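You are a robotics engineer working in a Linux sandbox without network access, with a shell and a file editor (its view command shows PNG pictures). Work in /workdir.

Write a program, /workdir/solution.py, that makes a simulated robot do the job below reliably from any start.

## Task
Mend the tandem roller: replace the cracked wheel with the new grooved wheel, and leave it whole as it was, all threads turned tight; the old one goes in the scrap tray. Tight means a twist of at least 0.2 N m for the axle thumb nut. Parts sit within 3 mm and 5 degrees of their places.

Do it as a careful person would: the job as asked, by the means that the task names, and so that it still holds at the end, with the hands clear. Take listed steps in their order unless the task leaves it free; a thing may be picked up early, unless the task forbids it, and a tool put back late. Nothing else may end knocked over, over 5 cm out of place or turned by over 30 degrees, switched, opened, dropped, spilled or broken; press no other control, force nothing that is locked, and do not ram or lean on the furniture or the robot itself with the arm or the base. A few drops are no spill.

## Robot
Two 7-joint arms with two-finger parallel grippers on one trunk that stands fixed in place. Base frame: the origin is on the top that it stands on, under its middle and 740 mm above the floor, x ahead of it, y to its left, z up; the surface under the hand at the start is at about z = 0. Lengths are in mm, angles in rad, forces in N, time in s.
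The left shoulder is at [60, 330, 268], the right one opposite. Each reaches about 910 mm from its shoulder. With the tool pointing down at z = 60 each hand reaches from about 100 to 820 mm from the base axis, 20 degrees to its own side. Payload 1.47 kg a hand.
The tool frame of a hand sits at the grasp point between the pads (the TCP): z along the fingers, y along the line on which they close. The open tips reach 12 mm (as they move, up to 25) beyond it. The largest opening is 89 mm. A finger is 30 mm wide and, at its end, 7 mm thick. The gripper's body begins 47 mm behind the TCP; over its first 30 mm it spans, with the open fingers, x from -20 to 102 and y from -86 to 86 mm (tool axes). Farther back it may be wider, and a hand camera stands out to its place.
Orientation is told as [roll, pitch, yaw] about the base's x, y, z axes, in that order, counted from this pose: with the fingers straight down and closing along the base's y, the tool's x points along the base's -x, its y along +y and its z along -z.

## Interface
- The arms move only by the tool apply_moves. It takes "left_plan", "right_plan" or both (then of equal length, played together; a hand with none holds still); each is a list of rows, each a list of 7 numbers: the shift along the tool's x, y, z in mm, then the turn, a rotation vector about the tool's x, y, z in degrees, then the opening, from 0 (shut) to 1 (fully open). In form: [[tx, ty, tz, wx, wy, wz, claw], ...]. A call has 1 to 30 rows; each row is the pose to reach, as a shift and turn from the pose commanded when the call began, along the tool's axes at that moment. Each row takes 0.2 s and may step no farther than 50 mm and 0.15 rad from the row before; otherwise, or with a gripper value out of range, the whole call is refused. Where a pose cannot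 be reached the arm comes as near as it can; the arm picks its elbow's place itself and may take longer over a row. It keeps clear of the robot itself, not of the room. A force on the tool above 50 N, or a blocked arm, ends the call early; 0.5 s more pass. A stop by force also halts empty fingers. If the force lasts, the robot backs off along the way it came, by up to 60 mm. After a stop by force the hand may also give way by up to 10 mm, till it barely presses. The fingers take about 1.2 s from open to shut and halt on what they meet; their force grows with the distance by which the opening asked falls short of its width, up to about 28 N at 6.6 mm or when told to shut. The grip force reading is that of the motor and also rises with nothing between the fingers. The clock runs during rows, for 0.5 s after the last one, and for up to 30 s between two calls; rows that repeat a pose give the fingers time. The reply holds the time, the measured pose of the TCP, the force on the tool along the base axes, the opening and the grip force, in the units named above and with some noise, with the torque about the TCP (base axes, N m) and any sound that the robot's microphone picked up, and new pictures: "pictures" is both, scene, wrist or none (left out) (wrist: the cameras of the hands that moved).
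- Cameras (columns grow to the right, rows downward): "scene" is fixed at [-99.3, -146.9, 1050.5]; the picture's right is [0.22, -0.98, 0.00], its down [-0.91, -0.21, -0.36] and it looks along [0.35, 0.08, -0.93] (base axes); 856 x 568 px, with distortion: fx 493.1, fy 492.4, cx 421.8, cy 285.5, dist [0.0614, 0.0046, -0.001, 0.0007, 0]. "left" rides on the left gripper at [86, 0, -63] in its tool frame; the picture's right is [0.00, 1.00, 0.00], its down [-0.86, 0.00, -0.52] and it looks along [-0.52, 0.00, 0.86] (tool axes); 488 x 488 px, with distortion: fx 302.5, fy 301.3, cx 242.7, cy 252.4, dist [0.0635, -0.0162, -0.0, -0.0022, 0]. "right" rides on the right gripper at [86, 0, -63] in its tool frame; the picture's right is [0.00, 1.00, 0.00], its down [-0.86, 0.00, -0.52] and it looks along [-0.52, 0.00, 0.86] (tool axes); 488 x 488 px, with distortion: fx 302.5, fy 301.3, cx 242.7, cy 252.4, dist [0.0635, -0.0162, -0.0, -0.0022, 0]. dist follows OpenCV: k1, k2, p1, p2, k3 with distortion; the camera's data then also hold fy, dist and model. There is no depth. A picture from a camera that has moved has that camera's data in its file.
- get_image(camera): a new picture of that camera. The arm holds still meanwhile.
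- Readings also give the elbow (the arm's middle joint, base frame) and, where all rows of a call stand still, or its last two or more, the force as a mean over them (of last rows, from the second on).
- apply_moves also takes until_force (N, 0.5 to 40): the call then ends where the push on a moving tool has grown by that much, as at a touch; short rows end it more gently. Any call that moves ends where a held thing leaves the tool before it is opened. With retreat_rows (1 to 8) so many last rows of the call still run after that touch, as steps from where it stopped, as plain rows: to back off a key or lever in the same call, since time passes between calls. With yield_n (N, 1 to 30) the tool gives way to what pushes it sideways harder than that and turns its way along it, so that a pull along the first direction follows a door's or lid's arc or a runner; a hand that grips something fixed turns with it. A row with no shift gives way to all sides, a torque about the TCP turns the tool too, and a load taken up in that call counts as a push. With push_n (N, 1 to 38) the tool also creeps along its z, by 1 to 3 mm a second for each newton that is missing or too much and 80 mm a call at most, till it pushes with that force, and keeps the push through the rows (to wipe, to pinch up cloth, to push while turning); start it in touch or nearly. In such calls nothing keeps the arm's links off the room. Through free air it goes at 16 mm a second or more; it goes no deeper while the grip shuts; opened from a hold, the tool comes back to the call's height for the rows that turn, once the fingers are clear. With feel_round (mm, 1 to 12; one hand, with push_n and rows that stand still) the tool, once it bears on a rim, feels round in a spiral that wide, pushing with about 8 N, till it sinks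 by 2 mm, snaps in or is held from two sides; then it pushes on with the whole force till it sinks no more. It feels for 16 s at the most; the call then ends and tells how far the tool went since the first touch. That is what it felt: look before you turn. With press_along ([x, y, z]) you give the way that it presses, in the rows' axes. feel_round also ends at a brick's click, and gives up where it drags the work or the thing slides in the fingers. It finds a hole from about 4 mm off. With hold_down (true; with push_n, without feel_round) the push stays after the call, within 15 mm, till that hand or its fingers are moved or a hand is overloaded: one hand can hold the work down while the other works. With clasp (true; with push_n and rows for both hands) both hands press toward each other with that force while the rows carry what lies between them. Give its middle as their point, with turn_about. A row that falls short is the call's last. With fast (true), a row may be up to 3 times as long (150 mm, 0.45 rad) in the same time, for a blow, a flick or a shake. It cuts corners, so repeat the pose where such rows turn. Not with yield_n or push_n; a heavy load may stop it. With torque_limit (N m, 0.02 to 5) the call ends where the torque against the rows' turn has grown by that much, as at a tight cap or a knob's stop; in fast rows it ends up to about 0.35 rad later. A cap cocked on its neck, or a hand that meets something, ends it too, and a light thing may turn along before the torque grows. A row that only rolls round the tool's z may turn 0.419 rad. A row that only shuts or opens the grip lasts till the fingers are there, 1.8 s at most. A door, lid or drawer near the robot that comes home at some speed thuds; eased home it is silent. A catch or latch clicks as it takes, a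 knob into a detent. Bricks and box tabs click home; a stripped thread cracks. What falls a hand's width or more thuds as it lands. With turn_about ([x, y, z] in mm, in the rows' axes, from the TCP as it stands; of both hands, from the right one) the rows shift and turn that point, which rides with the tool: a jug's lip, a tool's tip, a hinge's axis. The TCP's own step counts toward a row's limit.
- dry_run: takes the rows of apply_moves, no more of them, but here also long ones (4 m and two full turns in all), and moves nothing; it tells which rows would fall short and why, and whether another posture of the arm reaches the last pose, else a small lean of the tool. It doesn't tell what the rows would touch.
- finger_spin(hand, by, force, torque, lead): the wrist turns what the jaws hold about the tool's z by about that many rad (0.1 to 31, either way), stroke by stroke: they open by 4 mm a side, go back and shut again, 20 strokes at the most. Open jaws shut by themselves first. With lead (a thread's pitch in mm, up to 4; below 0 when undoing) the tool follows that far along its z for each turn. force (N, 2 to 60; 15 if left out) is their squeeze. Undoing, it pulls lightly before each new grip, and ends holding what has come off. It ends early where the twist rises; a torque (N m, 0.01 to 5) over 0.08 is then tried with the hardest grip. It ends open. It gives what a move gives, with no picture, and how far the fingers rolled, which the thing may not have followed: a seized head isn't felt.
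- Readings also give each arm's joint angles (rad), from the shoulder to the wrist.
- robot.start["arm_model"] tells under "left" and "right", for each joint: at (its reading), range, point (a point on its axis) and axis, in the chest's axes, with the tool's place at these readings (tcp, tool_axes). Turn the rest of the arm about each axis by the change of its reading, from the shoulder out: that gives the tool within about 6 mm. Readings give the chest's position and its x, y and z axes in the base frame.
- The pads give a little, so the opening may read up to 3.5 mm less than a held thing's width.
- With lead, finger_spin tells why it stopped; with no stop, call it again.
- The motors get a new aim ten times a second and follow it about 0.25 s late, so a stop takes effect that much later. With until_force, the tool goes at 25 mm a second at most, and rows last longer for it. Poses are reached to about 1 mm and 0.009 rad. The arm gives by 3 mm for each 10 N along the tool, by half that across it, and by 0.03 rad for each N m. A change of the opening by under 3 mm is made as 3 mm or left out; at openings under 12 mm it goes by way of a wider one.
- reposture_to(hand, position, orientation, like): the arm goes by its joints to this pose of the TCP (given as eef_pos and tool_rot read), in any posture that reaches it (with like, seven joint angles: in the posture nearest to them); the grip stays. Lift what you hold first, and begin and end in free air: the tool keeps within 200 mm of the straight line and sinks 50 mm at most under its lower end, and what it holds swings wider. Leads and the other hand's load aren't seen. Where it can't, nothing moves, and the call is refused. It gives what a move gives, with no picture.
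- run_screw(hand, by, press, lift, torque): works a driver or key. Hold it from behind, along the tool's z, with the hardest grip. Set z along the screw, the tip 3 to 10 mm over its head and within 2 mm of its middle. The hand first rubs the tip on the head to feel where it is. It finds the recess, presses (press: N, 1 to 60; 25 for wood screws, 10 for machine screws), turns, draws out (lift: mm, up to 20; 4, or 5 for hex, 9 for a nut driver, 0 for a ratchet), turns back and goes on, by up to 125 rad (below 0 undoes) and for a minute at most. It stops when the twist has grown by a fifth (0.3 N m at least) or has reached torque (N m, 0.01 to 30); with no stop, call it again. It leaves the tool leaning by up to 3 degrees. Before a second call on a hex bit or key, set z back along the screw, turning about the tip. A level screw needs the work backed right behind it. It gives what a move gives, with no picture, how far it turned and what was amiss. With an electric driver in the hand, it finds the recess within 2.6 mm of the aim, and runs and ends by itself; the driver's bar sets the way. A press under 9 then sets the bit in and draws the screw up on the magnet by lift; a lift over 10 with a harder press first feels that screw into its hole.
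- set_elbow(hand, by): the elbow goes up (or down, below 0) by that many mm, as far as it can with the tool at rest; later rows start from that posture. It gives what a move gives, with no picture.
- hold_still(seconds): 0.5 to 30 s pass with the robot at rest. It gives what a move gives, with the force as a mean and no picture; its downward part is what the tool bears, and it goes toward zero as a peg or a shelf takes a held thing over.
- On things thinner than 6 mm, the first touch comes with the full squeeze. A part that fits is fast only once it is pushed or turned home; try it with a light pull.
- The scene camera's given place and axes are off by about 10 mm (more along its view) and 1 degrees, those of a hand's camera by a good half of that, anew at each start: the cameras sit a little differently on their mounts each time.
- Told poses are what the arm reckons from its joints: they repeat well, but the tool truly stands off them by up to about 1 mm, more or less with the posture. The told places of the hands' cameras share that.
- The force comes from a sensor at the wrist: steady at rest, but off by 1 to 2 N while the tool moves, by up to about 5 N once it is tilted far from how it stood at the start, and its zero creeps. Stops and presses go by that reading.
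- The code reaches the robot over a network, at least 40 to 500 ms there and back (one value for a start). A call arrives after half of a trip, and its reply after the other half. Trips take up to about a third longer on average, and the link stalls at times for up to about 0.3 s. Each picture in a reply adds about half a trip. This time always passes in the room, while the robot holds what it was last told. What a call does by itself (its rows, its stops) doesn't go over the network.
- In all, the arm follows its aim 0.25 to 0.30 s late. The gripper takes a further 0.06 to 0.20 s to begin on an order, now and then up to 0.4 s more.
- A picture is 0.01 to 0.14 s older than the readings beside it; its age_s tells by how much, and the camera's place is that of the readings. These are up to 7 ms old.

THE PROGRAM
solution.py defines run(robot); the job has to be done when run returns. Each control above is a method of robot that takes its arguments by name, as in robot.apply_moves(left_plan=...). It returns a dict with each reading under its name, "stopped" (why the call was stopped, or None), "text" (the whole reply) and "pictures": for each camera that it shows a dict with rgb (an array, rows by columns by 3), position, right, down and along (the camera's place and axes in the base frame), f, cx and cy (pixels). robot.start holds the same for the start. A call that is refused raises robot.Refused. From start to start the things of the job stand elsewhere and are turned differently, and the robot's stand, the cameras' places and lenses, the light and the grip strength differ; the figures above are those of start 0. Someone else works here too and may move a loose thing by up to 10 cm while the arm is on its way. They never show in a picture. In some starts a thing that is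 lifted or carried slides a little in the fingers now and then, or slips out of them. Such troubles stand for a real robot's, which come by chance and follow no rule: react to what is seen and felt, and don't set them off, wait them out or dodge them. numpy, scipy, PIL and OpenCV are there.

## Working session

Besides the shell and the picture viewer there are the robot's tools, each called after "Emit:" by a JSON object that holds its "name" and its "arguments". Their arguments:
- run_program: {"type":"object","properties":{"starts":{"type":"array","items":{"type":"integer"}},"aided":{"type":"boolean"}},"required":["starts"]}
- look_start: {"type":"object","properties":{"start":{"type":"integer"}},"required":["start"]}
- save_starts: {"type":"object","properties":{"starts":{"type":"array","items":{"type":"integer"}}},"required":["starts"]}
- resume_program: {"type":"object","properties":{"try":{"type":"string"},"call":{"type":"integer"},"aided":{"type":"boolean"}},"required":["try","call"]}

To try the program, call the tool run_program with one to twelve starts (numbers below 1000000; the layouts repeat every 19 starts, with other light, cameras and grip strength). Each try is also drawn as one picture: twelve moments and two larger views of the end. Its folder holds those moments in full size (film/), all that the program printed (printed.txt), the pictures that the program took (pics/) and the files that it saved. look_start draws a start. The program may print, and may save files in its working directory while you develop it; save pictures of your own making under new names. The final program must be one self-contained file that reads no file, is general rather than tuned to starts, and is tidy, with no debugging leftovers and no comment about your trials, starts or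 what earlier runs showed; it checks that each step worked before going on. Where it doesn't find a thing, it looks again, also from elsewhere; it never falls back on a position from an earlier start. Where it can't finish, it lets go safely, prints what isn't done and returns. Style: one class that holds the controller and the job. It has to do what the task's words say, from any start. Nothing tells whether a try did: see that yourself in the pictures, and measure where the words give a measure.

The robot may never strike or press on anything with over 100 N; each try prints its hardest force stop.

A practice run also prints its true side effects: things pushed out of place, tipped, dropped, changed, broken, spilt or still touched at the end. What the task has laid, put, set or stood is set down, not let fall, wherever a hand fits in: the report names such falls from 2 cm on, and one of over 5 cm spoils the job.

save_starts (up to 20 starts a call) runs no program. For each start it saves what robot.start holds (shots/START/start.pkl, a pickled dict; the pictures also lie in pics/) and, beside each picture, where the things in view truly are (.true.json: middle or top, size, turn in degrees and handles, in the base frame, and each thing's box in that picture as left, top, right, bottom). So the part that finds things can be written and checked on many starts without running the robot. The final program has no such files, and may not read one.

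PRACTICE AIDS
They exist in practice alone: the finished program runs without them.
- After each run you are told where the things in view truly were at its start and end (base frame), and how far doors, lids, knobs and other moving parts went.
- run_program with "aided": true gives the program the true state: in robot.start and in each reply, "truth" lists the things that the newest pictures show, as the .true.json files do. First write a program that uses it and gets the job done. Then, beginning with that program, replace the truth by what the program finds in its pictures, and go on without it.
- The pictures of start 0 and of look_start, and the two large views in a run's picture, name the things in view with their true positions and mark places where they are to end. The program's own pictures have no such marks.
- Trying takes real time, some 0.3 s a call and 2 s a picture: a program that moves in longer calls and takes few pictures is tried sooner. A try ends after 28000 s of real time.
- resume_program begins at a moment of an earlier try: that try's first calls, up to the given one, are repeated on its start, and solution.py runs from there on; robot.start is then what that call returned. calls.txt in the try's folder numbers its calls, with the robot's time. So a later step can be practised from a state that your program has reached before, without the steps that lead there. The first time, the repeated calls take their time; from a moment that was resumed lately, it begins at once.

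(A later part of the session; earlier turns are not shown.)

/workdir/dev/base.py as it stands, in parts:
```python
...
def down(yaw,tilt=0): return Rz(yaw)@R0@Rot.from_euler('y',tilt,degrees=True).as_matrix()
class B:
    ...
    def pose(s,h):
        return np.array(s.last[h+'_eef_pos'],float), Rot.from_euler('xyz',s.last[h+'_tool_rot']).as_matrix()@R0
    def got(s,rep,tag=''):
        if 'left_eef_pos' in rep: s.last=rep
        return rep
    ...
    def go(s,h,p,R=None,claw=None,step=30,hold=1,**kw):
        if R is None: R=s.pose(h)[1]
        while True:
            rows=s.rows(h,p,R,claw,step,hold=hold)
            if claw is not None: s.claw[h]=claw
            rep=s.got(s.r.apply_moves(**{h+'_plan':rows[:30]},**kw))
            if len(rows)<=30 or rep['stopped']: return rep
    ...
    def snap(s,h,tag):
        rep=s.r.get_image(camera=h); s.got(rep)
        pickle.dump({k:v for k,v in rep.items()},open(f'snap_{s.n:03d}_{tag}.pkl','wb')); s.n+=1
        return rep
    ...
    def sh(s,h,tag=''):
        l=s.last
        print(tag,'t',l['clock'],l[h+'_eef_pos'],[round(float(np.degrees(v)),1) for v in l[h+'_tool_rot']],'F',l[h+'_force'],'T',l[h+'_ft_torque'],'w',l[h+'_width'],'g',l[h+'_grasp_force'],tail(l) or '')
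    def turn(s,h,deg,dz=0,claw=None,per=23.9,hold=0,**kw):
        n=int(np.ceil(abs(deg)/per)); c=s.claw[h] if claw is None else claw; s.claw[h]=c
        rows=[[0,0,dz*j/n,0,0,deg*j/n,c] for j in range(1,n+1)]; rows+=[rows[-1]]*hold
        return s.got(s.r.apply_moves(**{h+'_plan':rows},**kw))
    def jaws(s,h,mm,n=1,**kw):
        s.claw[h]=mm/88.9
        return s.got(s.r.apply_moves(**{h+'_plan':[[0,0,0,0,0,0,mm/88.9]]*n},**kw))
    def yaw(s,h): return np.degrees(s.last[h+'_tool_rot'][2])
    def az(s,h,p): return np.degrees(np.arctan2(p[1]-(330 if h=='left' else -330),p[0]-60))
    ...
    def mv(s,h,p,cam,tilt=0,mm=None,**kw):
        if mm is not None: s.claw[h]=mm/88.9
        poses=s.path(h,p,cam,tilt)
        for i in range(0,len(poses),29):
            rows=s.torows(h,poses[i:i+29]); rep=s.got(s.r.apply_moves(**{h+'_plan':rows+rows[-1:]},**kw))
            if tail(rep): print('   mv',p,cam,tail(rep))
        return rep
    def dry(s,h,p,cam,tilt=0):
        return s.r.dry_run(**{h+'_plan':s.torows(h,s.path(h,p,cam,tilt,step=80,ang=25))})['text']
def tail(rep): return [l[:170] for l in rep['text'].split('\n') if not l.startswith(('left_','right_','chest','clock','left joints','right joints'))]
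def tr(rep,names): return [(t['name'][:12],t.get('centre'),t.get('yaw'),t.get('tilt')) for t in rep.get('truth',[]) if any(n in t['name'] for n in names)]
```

```bash
cd /workdir; cat runs/007_start1/printed.txt | cut -c1-330 | sed 's/: the force on the tool changed.*//'
```

```text
('above', 0, 0) t 310.5 [588.9, 64.0, 76.7] [-0.1, -0.1, -90.1] F [-0.3, -0.3, -0.1] T [0.05, -0.05, 0.01] w 47.5 g 27.2 
  down t 313.3 [589.2, 64.6, 52.5] [-0.1, -0.1, -90.1] F [-0.5, -0.1, -0.4] T [0.05, -0.03, 0.01] w 47.5 g 26.6 ["stopped in row 11 (left hand)
  feel t 320.9 [586.8, 65.9, 30.5] [0.9, -0.4, -89.8] F [-0.4, -0.2, 0.2] T [0.07, -0.04, 0.02] w 47.5 g 27.1 ['the left tool went since the first touch: [-1.9, 1.2, 0.0]', 'stopped in row 10 (left hand): it sank and bears again, or is held from two sides; the commanded pose is now the measured one']
stopped in row 10 (left hand): it sank and bears again, or is held from two sides; the commanded pose is now the measured one
   [('grooved whee', [588.0, 65.0, 13.0], 22.0, 1), ('grooved whee', [510.0, 65.0, 13.0], -180.0, 0), ('carriage cov', [521.0, 271.0, 4.0], 180.0, 0), ('tandem rolle', [550.0, 57.0, 24.0], -180.0, 0)]
('above', 0, 1) t 325.7 [589.4, 65.7, 77.1] [0.0, 0.1, -90.3] F [-0.4, -0.2, -0.4] T [0.05, -0.06, 0.01] w 47.5 g 27.2 
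  down t 328.4 [589.4, 65.0, 53.7] [0.0, 0.1, -90.3] F [-1.3, 0.2, 0.5] T [0.05, -0.03, 0.01] w 47.5 g 27.1 ["stopped in row 11 (left hand)
  feel t 331.9 [588.5, 65.5, 30.6] [-0.3, -0.4, -90.4] F [-0.6, 0.0, 0.7] T [0.05, -0.06, 0.02] w 47.2 g 27.4 ['the left tool went since the first touch: [-1.1, 0.7, -23.2]', 'stopped in row 10 (left hand): it sank and bears again, or is held from two sides; the commanded pose is now the measured one']
stopped in row 10 (left hand): it sank and bears again, or is held from two sides; the commanded pose is now the measured one
   [('grooved whee', [590.0, 65.0, 13.0], 21.0, 0), ('grooved whee', [512.0, 65.0, 13.0], -180.0, 0), ('carriage cov', [521.0, 271.0, 4.0], 180.0, 0), ('tandem rolle', [551.0, 57.0, 24.0], -180.0, 0)]
('above', 0, -1.5) t 336.8 [588.8, 63.1, 77.0] [0.0, 0.1, -89.9] F [-0.2, -0.2, -0.4] T [0.04, -0.03, 0.0] w 47.2 g 26.9 
  down t 339.4 [589.0, 64.2, 52.6] [-0.1, 0.1, -89.9] F [-1.2, 0.4, 0.1] T [0.1, -0.05, 0.01] w 47.2 g 27.2 ["stopped in row 11 (left hand)
  feel t 343.2 [587.0, 64.5, 30.3] [0.1, -0.1, -89.9] F [-0.5, -0.2, 0.6] T [0.06, -0.03, 0.01] w 47.2 g 27.3 ['the left tool went since the first touch: [-2.0, 0.9, -22.8]', 'stopped in row 10 (left hand): it sank and bears again, or is held from two sides; the commanded pose is now the measured one']
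stopped in row 10 (left hand): it sank and bears again, or is held from two sides; the commanded pose is now the measured one
   [('grooved whee', [588.0, 64.0, 13.0], 22.0, 0), ('grooved whee', [511.0, 64.0, 13.0], 180.0, 0), ('carriage cov', [521.0, 271.0, 4.0], 180.0, 0), ('tandem rolle', [550.0, 56.0, 24.0], 180.0, 0)]
('above', 1.5, 0) t 348.1 [591.0, 64.8, 77.5] [-0.3, 0.1, -89.9] F [-0.3, -0.2, -0.5] T [0.03, -0.06, 0.0] w 47.2 g 27.2 
  down t 349.6 [590.3, 65.5, 69.8] [-0.4, 0.2, -89.9] F [-0.8, -0.2, -0.9] T [0.04, -0.11, 0.01] w 47.2 g 26.9 ["stopped in row 5 (left hand)
  feel t 357.4 [588.1, 64.8, 30.3] [-0.1, 0.0, -90.4] F [-0.7, 0.0, 1.0] T [0.05, -0.04, 0.01] w 47.2 g 26.9 ['the left tool went since the first touch: [-2.9, -0.7, -23.5]', 'stopped in row 10 (left hand): it sank and bears again, or is held from two sides; the commanded pose is now the measured one']
stopped in row 10 (left hand): it sank and bears again, or is held from two sides; the commanded pose is now the measured one
   [('grooved whee', [589.0, 64.0, 13.0], 21.0, 0), ('grooved whee', [511.0, 64.0, 13.0], 180.0, 0), ('carriage cov', [521.0, 271.0, 4.0], 180.0, 0), ('tandem rolle', [550.0, 56.0, 24.0], 180.0, 0)]
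('above', -2, 0) t 362.2 [587.6, 64.8, 76.3] [-0.1, 0.0, -89.9] F [-0.3, -0.3, -0.4] T [0.05, -0.06, 0.0] w 47.2 g 26.9 
  down t 366.5 [588.0, 64.9, 30.4] [-0.1, 0.0, -89.9] F [-0.5, -0.1, 0.6] T [0.05, -0.07, 0.01] w 47.2 g 27.0 ["stopped in row 17 (left hand)
('above', 0, 3) t 371.3 [589.5, 68.3, 77.6] [-0.1, 0.0, -89.9] F [-0.4, -0.1, -0.4] T [0.03, -0.06, 0.0] w 47.2 g 27.0 
  down t 374.0 [589.4, 67.7, 53.8] [-0.1, 0.0, -89.9] F [-0.6, -0.1, 0.6] T [0.04, -0.06, 0.02] w 47.2 g 26.9 ["stopped in row 11 (left hand)
  feel t 380.5 [588.3, 65.6, 30.1] [0.5, -0.3, -89.9] F [-0.4, 0.1, 0.3] T [0.04, -0.05, 0.01] w 47.2 g 27.0 ['the left tool went since the first touch: [-1.9, -1.8, -23.4]', 'stopped in row 10 (left hand): it sank and bears again, or is held from two sides; the commanded pose is now the measured one']
stopped in row 10 (left hand): it sank and bears again, or is held from two sides; the commanded pose is now the measured one
   [('grooved whee', [590.0, 65.0, 13.0], 21.0, 1), ('grooved whee', [511.0, 65.0, 13.0], -180.0, 0), ('carriage cov', [521.0, 271.0, 4.0], 180.0, 0), ('tandem rolle', [550.0, 57.0, 24.0], -180.0, 0)]
('above', -3, -3) t 385.3 [586.5, 61.8, 77.3] [0.0, 0.0, -89.9] F [-0.3, -0.1, -0.4] T [0.03, -0.06, 0.02] w 47.2 g 26.2 
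  down t 388.0 [586.8, 62.5, 53.5] [0.1, 0.0, -89.9] F [0.4, 0.8, 0.7] T [0.08, -0.08, 0.01] w 47.2 g 26.8 ["stopped in row 10 (left hand)
  feel t 393.7 [588.3, 65.0, 30.2] [-0.2, -0.3, -90.0] F [-0.7, 0.1, 0.7] T [0.03, -0.07, 0.02] w 47.2 g 26.8 ['the left tool went since the first touch: [1.0, 2.6, -23.5]', 'stopped in row 10 (left hand): it sank and bears again, or is held from two sides; the commanded pose is now the measured one']
stopped in row 10 (left hand): it sank and bears again, or is held from two sides; the commanded pose is now the measured one
   [('grooved whee', [589.0, 64.0, 13.0], 21.0, 0), ('grooved whee', [511.0, 64.0, 13.0], 180.0, 0), ('carriage cov', [521.0, 271.0, 4.0], 180.0, 0), ('tandem rolle', [550.0, 56.0, 24.0], 180.0, 0)]
```

```bash
cd /workdir
cd dev; cat > e7.py <<'EOF'
ALL=['nut','cover','spacer','wheel','carriage']
def feel(b,h,tag,w=4,n=8):
    rep=b.got(b.r.apply_moves(left_plan=[[0,0,0,0,0,0,0]]*10,push_n=n,feel_round=w,pictures='wrist')); b.sh(h,'  feel'); print('  ',tr(rep,tag))
def run(robot):
    b=B(robot); h='left'
    b.last=robot.hold_still(seconds=0.5); b.claw[h]=0
    R=down(-90); c=[588.3,65]
    b.go(h,c+[77],R); b.go(h,c+[27],R,until_force=6,step=3,hold=0); b.sh(h,'wheel')
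    if b.pose(h)[0][2]>33: feel(b,h,['grooved'])
    b.jaws(h,60); p=b.pose(h)[0]; b.go(h,[p[0],p[1],100])
    b.mv(h,[441,190.5,90],90,mm=36); b.go(h,[441,190.5,26.7],R,step=15); b.jaws(h,0,2); b.go(h,[441,190.5,90]); b.mv(h,[589,65,80],90)
    for dx,dy in [(2,1),(0,0)]:
        c=[588.5+dx,65+dy]
        b.go(h,c+[79],R); b.go(h,c+[43],R,until_force=6,step=3,hold=0); b.sh(h,'spacer')
        if b.pose(h)[0][2]>49: feel(b,h,['spacer'])
        if dx: p=b.pose(h)[0]; b.go(h,[p[0],p[1],80],step=5)
    b.jaws(h,36); p=b.pose(h)[0]; b.go(h,[p[0],p[1],100])
    R=down(180)
    b.mv(h,[520.5,270.3,90],0,mm=62); b.go(h,[520.5,270.3,24],R,step=15); b.jaws(h,0,2); b.go(h,[520.5,270.3,100]); b.mv(h,[550,57,90],0)
    for dx,dy,a in [(0,0,0),(1.5,0,0),(0,-1.5,0),(0,0,0.7),(0,0,-1.5),(-1,1,1),(0,0,0)]:
        c=[549.5+dx,56.7+dy]; Ra=down(180+a)
        b.go(h,c+[77],Ra); b.sh(h,('above',dx,dy,a)); print('  ',tr(b.snap(h,'c'),['cover','carriage'])); b.go(h,c+[50],Ra,until_force=6,step=3,hold=0); b.sh(h,'  cover')
        if b.pose(h)[0][2]>55: feel(b,h,['cover','roll'],3)
        p=b.pose(h)[0]; seated=p[2]<55; b.go(h,[p[0],p[1],80],step=5)
    b.go(h,[p[0],p[1],77]); b.go(h,[p[0],p[1],50],until_force=6,step=3,hold=0)
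    if b.pose(h)[0][2]>55: feel(b,h,['cover','roll'],3)
    b.jaws(h,62); p=b.pose(h)[0]; b.go(h,[p[0],p[1],110]); print(tr(b.snap(h,'c'),ALL))
    R=down(-90)
    b.mv(h,[560,191.5,90],90,mm=42); b.go(h,[560,191.5,27],R,step=15); b.jaws(h,0,2); b.go(h,[560,191.5,100]); b.mv(h,[589,65,90],90); print(tr(b.snap(h,'c'),['nut','roll']))
    for dx,dy in [(2,1),(-1,-1),(0,0)]:
        c=[588.5+dx,65+dy]
        b.go(h,c+[80],R); b.go(h,c+[60],R,until_force=5,step=2,hold=0); b.sh(h,'nut')
        feel(b,h,['nut'],3)
        if dx: p=b.pose(h)[0]; b.go(h,[p[0],p[1],82],step=2,until_force=5); b.sh(h,'up')
EOF
cat base.py e7.py > ../solution.py
```

```text
(no output)
```

Emit:
{"name": "resume_program", "arguments": {"try": "006_start1", "call": 201, "aided": true}}

```text
start 1: the program ran to its end; ended at 497 s after 76 calls; force stops 0; side effects: tr nut0 is still touched; picture: runs/008_start1/film.png
truly, at the start (base frame, mm): grooved wheel middle [679.0, 167.0, 7.0], turned 22.0 degrees; grooved wheel middle [511.0, 65.0, 13.0], turned 180.0 degrees; carriage cover middle [550.0, 57.0, 34.0], turned 180.0 degrees; axle thumb nut middle [589.0, 65.0, 45.0], turned 180.0 degrees; axle thumb nut middle [511.0, 65.0, 45.0], turned 180.0 degrees; cracked wheel middle [589.0, 65.0, 13.0], turned 180.0 degrees; scrap tray top [250.0, 80.0, 4.0], turned 180.0 degrees; scrap tray middle [250.0, 80.0, 15.0], turned 180.0 degrees; tandem roller carriage middle [550.0, 57.0, 24.0], turned 180.0 degrees; leaflet middle [667.0, -162.0, 133.0], turned -175.0 degrees
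truly, at the end (base frame, mm): grooved wheel middle [589.0, 66.0, 14.0], turned 22.0 degrees; spacer collar middle [589.0, 66.0, 25.0], turned -179.0 degrees; grooved wheel middle [511.0, 66.0, 14.0], turned -180.0 degrees; spacer collar middle [511.0, 66.0, 25.0], turned -180.0 degrees; carriage cover middle [549.0, 59.0, 34.0], turned 179.0 degrees; axle thumb nut middle [588.0, 67.0, 52.0], turned -15.0 degrees; axle thumb nut middle [501.0, 192.0, 8.0], turned -15.0 degrees; cracked wheel middle [251.0, 79.0, 11.0], turned 91.0 degrees; scrap tray top [250.0, 80.0, 4.0], turned 180.0 degrees; tandem roller carriage middle [549.0, 58.0, 25.0], turned 180.0 degrees; leaflet middle [667.0, -162.0, 133.0], turned -175.0 degrees; scrap tray middle [250.0, 80.0, 15.0], turned 180.0 degrees
-15.0, 0), ('tandem rolle', [549.0, 56.0, 24.0], 180.0, 0)]
nut t 457.7 [591.9, 65.5, 75.6] [-0.3, 0.3, -89.9] F [-0.4, -0.3, 0.6] T [0.07, -0.04, 0.02] w 26.1 g 28.2 ["stopped in row 6 (left hand): the force on the tool changed by as much as was asked; the commanded pose now lies on the row's line, as far along as the tool got"]
  feel t 463.0 [587.3, 65.5, 70.0] [-0.2, 0.2, -89.9] F [0.3, -0.6, 0.8] T [0.05, -0.08, 0.02] w 26.1 g 28.1 ['the left tool went since the first touch: [-4.3, 0.1, -5.2]', 'stopped in row 10 (left hand): it sank and bears again, or is held from two sides; the commanded pose is now the measured one']
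   [('axle thumb n', [589.0, 65.0, 51.0], -15.0, 0), ('axle thumb n', [501.0, 192.0, 8.0], -15.0, 0)]
up t 464.3 [586.9, 65.6, 70.2] [-0.3, 0.2, -89.9] F [-0.1, -0.4, -0.4] T [0.05, -0.05, 0.02] w 26.1 g 27.9 ["stopped in row 3 (left hand): the force on the tool changed by as much as was asked; the commanded pose now lies on the row's line, as far along as the tool got"]
nut t 467.2 [587.8, 64.5, 74.0] [0.1, 0.1, -89.9] F [-0.6, 0.2, -0.1] T [0.09, -0.04, 0.02] w 26.1 g 27.4 ["stopped in row 7 (left hand): the force on the tool changed by as much as was asked; the commanded pose now lies on the row's line, as far along as the tool got"]
  feel t 475.3 [588.3, 65.9, 69.5] [-0.7, 0.1, -89.7] F [-1.1, 0.3, 1.2] T [0.06, 0.09, 0.01] w 26.1 g 27.6 ['the left tool went since the first touch: [0.0, 1.5, -4.5]', 'stopped in row 10 (left hand): it sank and bears again, or is held from two sides; the commanded pose is now the measured one']
   [('axle thumb n', [589.0, 65.0, 51.0], -14.0, 0), ('axle thumb n', [501.0, 192.0, 8.0], -15.0, 0)]
up t 476.7 [588.7, 65.8, 70.5] [-0.4, 0.0, -89.7] F [-0.2, -0.5, -0.5] T [0.08, -0.03, 0.01] w 26.1 g 28.1 ["stopped in row 4 (left hand): the force on the tool changed by as much as was asked; the commanded pose now lies on the row's line, as far along as the tool got"]
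nut t 480.0 [588.2, 65.3, 69.4] [-0.2, -0.1, -90.2] F [0.0, -0.6, 0.5] T [0.14, 0.07, 0.02] w 26.1 g 27.6 ["stopped in row 9 (left hand): the force on the tool changed by as much as was asked; the commanded pose now lies on the row's line, as far along as the tool got"]
  feel t 497.2 [587.0, 68.6, 68.1] [1.1, -1.3, -89.6] F [9.2, -7.1, 5.5] T [-0.07, -0.07, 0.01] w 26.1 g 27.9 ['the left tool went since the first touch: [-1.4, 3.0, -1.1]']
   [('axle thumb n', [588.0, 67.0, 52.0], -15.0, 2), ('axle thumb n', [501.0, 192.0, 8.0], -15.0, 0)]
```

```bash
cd /workdir; cat runs/008_start1/printed.txt | sed 's/: the force on the tool changed.*//; s/; the commanded pose.*//; s/the left tool went since the first touch/went/; s/stopped in row//; s/(left hand)//' | cut -c1-260 | head -44; tail -2 runs/008_start1/calls.txt
```

```text
wheel t 314.0 [588.3, 64.7, 30.7] [0.1, -0.2, -89.8] F [-0.6, -0.1, 0.5] T [0.04, -0.03, 0.01] w 47.5 g 27.9 [" 17 
spacer t 328.8 [590.6, 65.7, 55.8] [-0.1, -0.1, -90.0] F [-0.3, -0.3, 0.3] T [0.04, -0.06, 0.02] w 22.1 g 27.9 [" 11 
  feel t 335.4 [588.2, 66.1, 46.2] [-0.2, -0.2, -90.6] F [-0.7, -0.1, 1.2] T [0.06, -0.06, 0.01] w 22.1 g 27.4 ['went: [-2.6, 0.3, -9.6]', ' 10 : it sank and bears again, or is held from two sides
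   [('spacer colla', [589.0, 66.0, 25.0], -180.0, 0), ('spacer colla', [511.0, 65.0, 25.0], -180.0, 0)]
spacer t 341.9 [588.9, 65.2, 46.2] [0.1, 0.2, -90.1] F [-0.3, -0.1, 0.6] T [0.02, -0.05, 0.01] w 22.1 g 28.1 [" 12 
('above', 0, 0, 0) t 357.3 [549.0, 57.1, 77.2] [-0.1, -0.3, -179.9] F [-0.4, -0.3, -1.0] T [0.06, -0.07, 0.0] w 45.9 g 26.9 
   [('carriage cov', [550.0, 57.0, 57.0], -180.0, 0), ('tandem rolle', [551.0, 57.0, 24.0], -180.0, 0)]
  cover t 360.3 [550.3, 56.0, 53.5] [0.1, 0.1, 179.6] F [-0.2, -0.5, 0.2] T [0.07, -0.09, 0.01] w 45.9 g 27.4 [" 10 
('above', 1.5, 0, 0) t 363.3 [550.9, 56.2, 77.5] [0.1, 0.1, -179.9] F [-0.4, -0.3, -1.0] T [0.05, -0.06, 0.01] w 45.9 g 27.2 
   [('carriage cov', [552.0, 57.0, 58.0], -180.0, 0), ('tandem rolle', [551.0, 57.0, 24.0], -180.0, 0)]
  cover t 366.2 [550.4, 56.9, 53.4] [0.1, 0.1, -179.9] F [-0.2, -0.6, 0.0] T [0.06, -0.03, 0.02] w 45.9 g 27.7 [" 10 
('above', 0, -1.5, 0) t 369.2 [549.1, 55.5, 76.9] [0.1, 0.1, -179.9] F [-0.3, 0.0, -1.0] T [0.01, -0.06, 0.0] w 45.9 g 27.0 
   [('carriage cov', [550.0, 56.0, 57.0], -180.0, 0), ('tandem rolle', [551.0, 57.0, 24.0], 180.0, 0)]
  cover t 371.9 [550.4, 55.3, 53.3] [0.1, 0.1, -179.9] F [-0.1, -0.1, 0.1] T [0.04, -0.08, 0.01] w 45.9 g 27.7 [" 9 
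('above', 0, 0, 0.7) t 374.9 [549.4, 56.5, 77.1] [-0.6, -0.1, -179.4] F [-0.4, 0.0, -1.1] T [0.01, -0.07, 0.01] w 45.9 g 27.3 
   [('carriage cov', [550.0, 57.0, 57.0], -179.0, 1), ('tandem rolle', [551.0, 56.0, 24.0], -180.0, 0)]
  cover t 377.9 [549.9, 56.7, 53.4] [0.1, 0.1, -179.4] F [-0.4, -0.2, 0.3] T [0.04, -0.13, 0.02] w 45.9 g 27.1 [" 10 
('above', 0, 0, -1.5) t 380.9 [550.0, 56.7, 76.7] [-0.1, -0.3, 178.6] F [-0.4, -0.2, -1.1] T [0.04, -0.06, 0.02] w 45.9 g 27.2 
   [('carriage cov', [551.0, 57.0, 57.0], 179.0, 0), ('tandem rolle', [550.0, 57.0, 24.0], -180.0, 0)]
  cover t 382.5 [549.5, 56.9, 71.8] [0.1, 0.1, 178.6] F [-0.5, -0.4, -0.8] T [0.01, -0.07, 0.02] w 45.9 g 27.0 [" 5 
  feel t 396.2 [550.8, 57.0, 52.7] [0.3, -0.7, -179.8] F [-1.8, 0.7, 2.2] T [0.03, 0.14, -0.05] w 45.9 g 26.8 ['went: [0.9, 0.8, -0.5]', ' 10 : it sank and bears again, or is held from two sides
   [('carriage cov', [551.0, 57.0, 34.0], -180.0, 0), ('tandem rolle', [551.0, 57.0, 24.0], -180.0, 0)]
('above', -1, 1, 1) t 399.2 [548.0, 57.8, 76.6] [0.1, 0.2, -179.3] F [-0.3, -0.1, -1.0] T [0.03, -0.05, 0.01] w 45.9 g 27.5 
   [('carriage cov', [549.0, 58.0, 57.0], -179.0, 1), ('tandem rolle', [551.0, 57.0, 24.0], -180.0, 0)]
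  cover t 400.7 [547.9, 57.7, 71.0] [0.1, 0.2, -178.9] F [-0.4, -0.7, -0.8] T [0.04, -0.06, -0.01] w 45.9 g 27.3 [" 4 
  feel t 419.1 [548.0, 57.5, 52.2] [0.7, 0.3, 178.8] F [2.7, -5.9, 5.4] T [0.05, 0.13, 0.22] w 45.9 g 27.5 ['went: [-0.6, 0.3, -0.6]']
   [('carriage cov', [549.0, 58.0, 34.0], 179.0, 0), ('tandem rolle', [550.0, 58.0, 24.0], 180.0, 0)]
('above', 0, 0, 0) t 422.1 [550.1, 56.0, 78.0] [0.0, 0.0, 179.8] F [-0.4, -0.2, -0.9] T [0.03, -0.07, 0.02] w 45.9 g 26.8 
   [('carriage cov', [551.0, 56.0, 59.0], 180.0, 0), ('tandem rolle', [549.0, 57.0, 24.0], 180.0, 0)]
  cover t 423.8 [549.6, 56.5, 69.3] [0.0, 0.0, 179.8] F [-0.3, -0.3, -0.9] T [0.06, -0.04, 0.01] w 45.9 g 27.3 [" 5 
  feel t 436.7 [547.7, 55.9, 51.8] [0.1, 0.5, 178.8] F [0.8, -0.3, -0.5] T [0.07, 0.03, 0.01] w 45.9 g 27.2 ['went: [-2.7, 0.1, -0.3]', ' 10 : it sank and bears again, or is held from two sides
   [('carriage cov', [548.0, 56.0, 34.0], 179.0, 0), ('tandem rolle', [549.0, 56.0, 24.0], 180.0, 0)]
[('grooved whee', [589.0, 64.0, 13.0], 22.0, 0), ('spacer colla', [588.0, 64.0, 25.0], -179.0, 0), ('grooved whee', [510.0, 64.0, 13.0], -180.0, 0), ('spacer colla', [510.0, 64.0, 25.0], -180.0, 0), ('carriage cov', [549.0, 56.0, 34.0], 179.0, 0), ('axle thumb
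[('axle thumb n', [590.0, 64.0, 72.0], -15.0, 1), ('axle thumb n', [501.0, 192.0, 8.0], -15.0, 0), ('tandem rolle', [549.0, 56.0, 24.0], 180.0, 0)]
nut t 457.7 [591.9, 65.5, 75.6] [-0.3, 0.3, -89.9] F [-0.4, -0.3, 0.6] T [0.07, -0.04, 0.02] w 26.1 g 28.2 [" 6 
  feel t 463.0 [587.3, 65.5, 70.0] [-0.2, 0.2, -89.9] F [0.3, -0.6, 0.8] T [0.05, -0.08, 0.02] w 26.1 g 28.1 ['went: [-4.3, 0.1, -5.2]', ' 10 : it sank and bears again, or is held from two sides
   [('axle thumb n', [589.0, 65.0, 51.0], -15.0, 0), ('axle thumb n', [501.0, 192.0, 8.0], -15.0, 0)]
up t 464.3 [586.9, 65.6, 70.2] [-0.3, 0.2, -89.9] F [-0.1, -0.4, -0.4] T [0.05, -0.05, 0.02] w 26.1 g 27.9 [" 3 
nut t 467.2 [587.8, 64.5, 74.0] [0.1, 0.1, -89.9] F [-0.6, 0.2, -0.1] T [0.09, -0.04, 0.02] w 26.1 g 27.4 [" 7 
  feel t 475.3 [588.3, 65.9, 69.5] [-0.7, 0.1, -89.7] F [-1.1, 0.3, 1.2] T [0.06, 0.09, 0.01] w 26.1 g 27.6 ['went: [0.0, 1.5, -4.5]', ' 10 : it sank and bears again, or is held from two sides
   [('axle thumb n', [589.0, 65.0, 51.0], -14.0, 0), ('axle thumb n', [501.0, 192.0, 8.0], -15.0, 0)]
up t 476.7 [588.7, 65.8, 70.5] [-0.4, 0.0, -89.7] F [-0.2, -0.5, -0.5] T [0.08, -0.03, 0.01] w 26.1 g 28.1 [" 4 
nut t 480.0 [588.2, 65.3, 69.4] [-0.2, -0.1, -90.2] F [0.0, -0.6, 0.5] T [0.14, 0.07, 0.02] w 26.1 g 27.6 [" 9 
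  feel t 497.2 [587.0, 68.6, 68.1] [1.1, -1.3, -89.6] F [9.2, -7.1, 5.5] T [-0.07, -0.07, 0.01] w 26.1 g 27.9 ['went: [-1.4, 3.0, -1.1]']
276 480.0 s apply_moves
277 497.2 s apply_moves
```

```bash
cd /workdir
grep -n " 463.0 s" runs/008_start1/calls.txt; cd dev; cat > e8.py <<'EOF'
def run(robot):
    b=B(robot); h='left'; b.claw[h]=0
    c=b.pose(h)[0]; c[:2]=[588.6,65.2]
    b.jaws(h,37); b.turn(h,-15); tot=0
    for i in range(10):
        b.go(h,c,down(b.yaw(h)),hold=0); b.jaws(h,0); y0=b.yaw(h)
        a=260 if i<8 else 40
        if i>=8: break
        rep=b.turn(h,a,dz=a/360,hold=2,torque_limit=0.15,pictures='wrist' if i>=7 else 'none'); b.sh(h,'turn'); d=(y0-b.yaw(h))%360; tot+=d; print(round(tot),tr(rep,['nut']) if i>=7 else '')
        c[2]-=d/360
        if rep['stopped']: break
        b.jaws(h,37); b.turn(h,-a)
    for k in range(60):
        rep=b.turn(h,4,hold=2); l=b.last; print(k,round(b.yaw(h),1),l['left_ft_torque'],l['left_force'],tail(l),tr(rep,['nut'])[:1] if k%6==0 else '')
        if abs(l['left_ft_torque'][2])>0.3:
            n=getattr(b,'nn',0)+1; b.nn=n
            if n>10: break
    print(tr(b.snap(h,'x'),['nut','roll']))
EOF
cat base.py e8.py > ../solution.py
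```

```text
269:269 463.0 s apply_moves
```

Emit:
{"name": "resume_program", "arguments": {"try": "008_start1", "call": 269, "aided": true}}

```text
start 1: the program ran to its end; ended at 616 s after 105 calls; force stops 0; side effects: tr nut0 is still touched; picture: runs/009_start1/film.png
truly, at the start (base frame, mm): grooved wheel middle [679.0, 167.0, 7.0], turned 22.0 degrees; grooved wheel middle [511.0, 65.0, 13.0], turned 180.0 degrees; carriage cover middle [550.0, 57.0, 34.0], turned 180.0 degrees; axle thumb nut middle [589.0, 65.0, 45.0], turned 180.0 degrees; axle thumb nut middle [511.0, 65.0, 45.0], turned 180.0 degrees; cracked wheel middle [589.0, 65.0, 13.0], turned 180.0 degrees; scrap tray top [250.0, 80.0, 4.0], turned 180.0 degrees; scrap tray middle [250.0, 80.0, 15.0], turned 180.0 degrees; tandem roller carriage middle [550.0, 57.0, 24.0], turned 180.0 degrees; leaflet middle [667.0, -162.0, 133.0], turned -175.0 degrees
truly, at the end (base frame, mm): grooved wheel middle [590.0, 65.0, 13.0], turned 22.0 degrees; carriage cover middle [550.0, 57.0, 34.0], turned 179.0 degrees; axle thumb nut middle [589.0, 65.0, 45.0], turned -37.0 degrees; axle thumb nut middle [501.0, 192.0, 8.0], turned -15.0 degrees; cracked wheel middle [251.0, 79.0, 11.0], turned 91.0 degrees; scrap tray top [250.0, 80.0, 4.0], turned 180.0 degrees; tandem roller carriage middle [550.0, 57.0, 24.0], turned 180.0 degrees; leaflet middle [667.0, -162.0, 133.0], turned -175.0 degrees; scrap tray middle [250.0, 80.0, 15.0], turned 180.0 degrees

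19 -154.6 [0.07, -0.04, 0.1] [-0.1, 0.0, 0.1] [] 
20 -158.5 [0.08, -0.05, 0.13] [-0.4, -0.6, 0.2] [] 
21 -162.8 [0.06, -0.04, 0.21] [-0.1, -1.4, 0.1] [] 
22 -166.7 [0.02, -0.04, 0.29] [-1.1, -2.6, 0.1] [] 
23 -170.5 [0.0, -0.09, 0.26] [0.1, -3.2, -0.1] [] 
24 -174.4 [0.05, -0.06, 0.27] [0.1, -1.7, -0.1] [] [('axle thumb n', [589.0, 65.0, 46.0], -26.0, 0)]
25 -178.3 [0.03, -0.08, 0.21] [0.9, -2.0, 0.1] [] 
26 177.2 [0.06, -0.04, 0.14] [0.6, -2.3, 0.1] [] 
27 173.4 [0.06, -0.05, 0.06] [-0.9, -0.5, 0.0] [] 
28 169.5 [-0.01, -0.06, 0.27] [-0.1, -2.7, 0.0] [] 
29 165.8 [-0.03, 0.03, 0.31] [0.1, -3.0, -0.1] [] 
30 161.7 [-0.03, -0.04, 0.35] [-0.1, -3.4, 0.0] [] [('axle thumb n', [589.0, 65.0, 46.0], -30.0, 1)]
31 157.5 [-0.02, -0.04, 0.31] [-0.2, -2.9, 0.1] [] 
32 153.7 [0.09, -0.05, 0.34] [-2.3, -2.8, -0.3] [] 
33 149.5 [0.0, -0.05, 0.28] [-0.7, -3.1, 0.0] [] 
34 145.4 [0.07, -0.07, 0.2] [-1.6, -1.6, 0.0] [] 
35 141.5 [0.03, -0.06, 0.18] [-0.6, -2.1, 0.0] [] 
36 137.2 [0.06, -0.07, 0.12] [-0.4, -0.8, 0.0] [] [('axle thumb n', [590.0, 65.0, 45.0], -33.0, 0)]
37 133.2 [0.0, -0.04, 0.19] [-1.5, -2.4, 0.0] [] 
38 129.8 [0.0, -0.04, 0.31] [-1.1, -2.6, 0.0] [] 
39 125.4 [0.01, -0.09, 0.25] [-1.4, -2.6, 0.1] [] 
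40 121.6 [0.05, 0.01, 0.29] [-2.2, -2.4, 0.1] [] 
41 117.5 [0.01, 0.06, 0.27] [-1.4, -3.0, 0.0] [] 
42 113.4 [0.08, -0.01, 0.21] [-2.5, -2.0, 0.0] [] [('axle thumb n', [590.0, 65.0, 46.0], -34.0, 1)]
43 109.3 [0.02, -0.02, 0.16] [-2.0, -2.1, 0.1] [] 
44 105.2 [0.11, -0.07, 0.1] [-3.7, -0.6, 0.2] [] 
45 101.6 [0.11, 0.05, 0.21] [-3.1, -1.3, -0.1] [] 
46 97.5 [0.07, 0.0, 0.35] [-2.4, -1.8, 0.1] [] 
47 93.5 [0.08, -0.09, 0.3] [-3.8, -0.8, 0.1] [] 
48 89.5 [0.03, -0.14, 0.27] [-3.0, -1.3, -0.1] [] [('axle thumb n', [590.0, 65.0, 45.0], -35.0, 0)]
49 85.5 [0.07, 0.07, 0.21] [-2.0, -1.9, -0.1] [] 
50 81.5 [0.08, -0.02, 0.21] [-0.7, -0.2, 0.2] [] 
51 77.4 [0.04, -0.06, 0.17] [-0.1, -1.5, 0.0] [] 
52 73.2 [0.08, -0.01, 0.09] [0.3, 0.8, 0.1] [] 
53 69.4 [0.07, 0.0, 0.25] [-0.4, 0.1, 0.0] [] 
54 65.6 [0.07, 0.02, 0.3] [-0.7, -0.4, 0.0] [] [('axle thumb n', [589.0, 65.0, 45.0], -36.0, 0)]
55 61.5 [0.1, 0.01, 0.34] [0.9, 0.0, 0.0] [] 
56 57.8 [0.02, -0.16, 0.23] [0.2, -0.5, 0.0] [] 
57 53.4 [0.1, -0.07, 0.21] [1.3, 0.1, 0.1] [] 
58 49.4 [0.06, -0.08, 0.18] [-0.2, 0.4, 0.2] [] 
59 45.4 [0.01, -0.1, 0.14] [-1.3, -1.5, 0.1] [] 
[('axle thumb n', [589.0, 65.0, 45.0], -37.0, 0), ('axle thumb n', [501.0, 192.0, 8.0], -15.0, 0), ('tandem rolle', [550.0, 57.0, 24.0], 180.0, 0)]
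```

```bash
cd /workdir; cat runs/009_start1/printed.txt | sed 's/: the force on the tool changed.*//; s/; the commanded pose.*//; s/stopped in row//; s/(left hand)//' | cut -c1-200 | head -40
```

```text
turn t 470.6 [587.7, 64.6, 69.5] [-0.2, 0.0, 24.8] F [-2.1, -2.9, 0.0] T [0.09, -0.02, 0.03] w 26.7 g 28.1 
260 
turn t 480.0 [588.6, 64.9, 69.0] [0.0, 0.0, 25.2] F [-0.4, -0.7, -0.1] T [0.11, -0.03, -0.02] w 26.4 g 27.9 
520 
turn t 489.4 [587.8, 64.4, 68.4] [-0.1, 0.1, 24.8] F [-2.7, -2.0, 1.3] T [0.11, -0.01, 0.04] w 26.7 g 28.1 
780 
turn t 499.1 [588.6, 64.6, 67.9] [0.0, 0.1, 24.8] F [-0.8, 0.5, 2.3] T [0.11, 0.0, -0.01] w 26.7 g 27.6 
1041 
turn t 508.3 [588.3, 64.4, 67.3] [0.0, -0.1, 25.0] F [-1.3, -0.1, 2.2] T [0.04, -0.03, 0.0] w 26.4 g 27.8 
1301 
turn t 517.3 [588.8, 64.8, 66.7] [-0.2, -0.1, 24.9] F [-1.0, 0.0, 2.4] T [0.06, -0.04, 0.01] w 26.7 g 28.1 
1561 
turn t 527.1 [588.6, 65.0, 65.8] [-0.2, 0.0, 25.1] F [-1.3, -2.4, -0.2] T [0.01, -0.05, -0.01] w 26.7 g 27.8 
1821 
turn t 536.6 [588.1, 64.5, 64.0] [-0.2, -0.1, 24.8] F [-2.6, -1.4, 0.1] T [0.06, -0.07, 0.03] w 26.4 g 27.9 
2081 [('axle thumb n', [590.0, 65.0, 46.0], 67.0, 0), ('axle thumb n', [501.0, 192.0, 8.0], -15.0, 0)]
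0 -78.9 [0.08, -0.06, 0.03] [-0.4, -0.6, 0.1] [] [('axle thumb n', [589.0, 65.0, 46.0], 63.0, 0)]
1 -82.7 [0.09, -0.08, 0.01] [-0.5, -0.5, 0.1] [] 
2 -86.7 [0.07, -0.06, 0.01] [-0.2, 0.1, 0.1] [] 
3 -90.7 [0.09, -0.07, 0.02] [-0.5, -0.6, 0.1] [] 
4 -94.8 [0.1, -0.04, 0.01] [-0.2, -0.4, 0.1] [] 
5 -98.8 [0.09, -0.06, 0.02] [-0.2, -0.3, 0.0] [] 
6 -102.8 [0.08, -0.08, 0.03] [-0.5, -0.6, 0.0] [] [('axle thumb n', [589.0, 65.0, 46.0], 39.0, 0)]
7 -106.8 [0.08, -0.04, 0.02] [-0.1, -0.3, 0.1] [] 
8 -110.7 [0.11, -0.06, 0.03] [-0.4, -0.6, 0.0] [] 
9 -114.7 [0.08, -0.06, 0.05] [-0.4, -0.4, 0.1] [] 
10 -118.8 [0.08, -0.07, 0.03] [-0.4, -0.4, 0.1] [] 
11 -122.8 [0.1, -0.08, 0.03] [-0.5, -0.4, 0.2] [] 
12 -126.9 [0.07, -0.07, 0.06] [-0.4, -0.3, 0.2] [] [('axle thumb n', [589.0, 65.0, 46.0], 15.0, 0)]
13 -130.7 [0.11, -0.07, 0.01] [-0.5, -0.6, 0.2] [] 
14 -134.7 [0.08, -0.06, 0.03] [-0.2, -0.2, 0.1] [] 
15 -138.7 [0.07, -0.06, 0.05] [-0.4, -0.5, 0.2] [] 
16 -142.8 [0.06, -0.05, 0.06] [-0.1, -0.2, 0.0] [] 
17 -147.1 [0.02, -0.08, 0.05] [-0.6, 0.0, 0.2] [] 
18 -150.7 [0.07, -0.06, 0.07] [-0.4, -0.5, 0.1] [] [('axle thumb n', [589.0, 65.0, 46.0], -9.0, 0)]
19 -154.6 [0.07, -0.04, 0.1] [-0.1, 0.0, 0.1] [] 
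20 -158.5 [0.08, -0.05, 0.13] [-0.4, -0.6, 0.2] [] 
21 -162.8 [0.06, -0.04, 0.21] [-0.1, -1.4, 0.1] [] 
22 -166.7 [0.02, -0.04, 0.29] [-1.1, -2.6, 0.1] [] 
23 -170.5 [0.0, -0.09, 0.26] [0.1, -3.2, -0.1] [] 
```

```bash
cd /workdir
cd dev; cat > e9.py <<'EOF'
import re
def short(t):
    m=re.findall(r'\(row \d+: ([^;]*);',t)
    return 'ok' if 'fall short' not in t else (m[0][:28] if m else t[:60])
def run(robot):
    b=B(robot)
    T=robot.start['truth']
    nuts=[t['centre'] for t in T if 'nut' in t['name']]; cov=[t for t in T if 'cover' in t['name']][0]
    a=np.radians(cov['yaw']); u=np.array([np.cos(a),np.sin(a)]); v=np.array([-u[1],u[0]]); o=np.array(cov['centre'][:2])-8*v
    front=cov['yaw']-90; tray=o+300*u-15*v
    new=[t['centre'] for t in T if t['name']=='grooved wheel' and t['centre'][2]<10]
    for h in ('left','right'):
        p,R=b.pose(h); b.go(h,[p[0],p[1],500],R)
    h=min(('left','right'),key=lambda h:np.hypot(o[0]-60,o[1]-(330 if h=='left' else -330)))
    print('arm',h,o,front)
    sh=np.array([60,330 if h=='left' else -330]); d=o-sh; r=np.linalg.norm(d); hov=sh+d/r*max(r,260)
    b.mv(h,[*hov,340],b.az(h,hov)); b.mv(h,[*hov,140],b.az(h,hov),mm=40); print(b.last[h+'_joint angles'],b.last[h+'_elbow'])
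    robot.get_image(camera='scene')
    for k in (-39,39):
        s=o+k*u; az=b.az(h,s)
        b.claw[h]=0.43
        print('stud',k,'r',round(np.linalg.norm(s-sh)),[(f,short(b.dry(h,[*s,65],az+f))) for f in (-150,-120,-90,0,90,120,150)])
        b.claw[h]=0.68
        print('  wheel',[(f,short(b.dry(h,[*s,30],front+f))) for f in (0,180)])
    print('cover',[(f,short(b.dry(h,[*(o+8*v),53],front+f))) for f in (90,-90)])
    print('tray',[(du,f,tl,short(b.dry(h,[*(tray+du*u),28],front+f,tl))) for du in (-25,) for f,tl in ((0,0),(90,0),(180,0),(270,0))])
    tp=tray-25*u
    print('traytilt',[(f,tl,short(b.dry(h,[*tp,35],b.az(h,tp)+f,tl))) for f,tl in ((0,10),(0,20),(0,30),(0,-20),(150,-20),(150,-30))])
    for n in new: print('new',n,[(f,short(b.dry(h,[*n[:2],24],front+f))) for f in (0,90,180,270)])
EOF
cat base.py e9.py > ../solution.py
```

```text
(no output)
```

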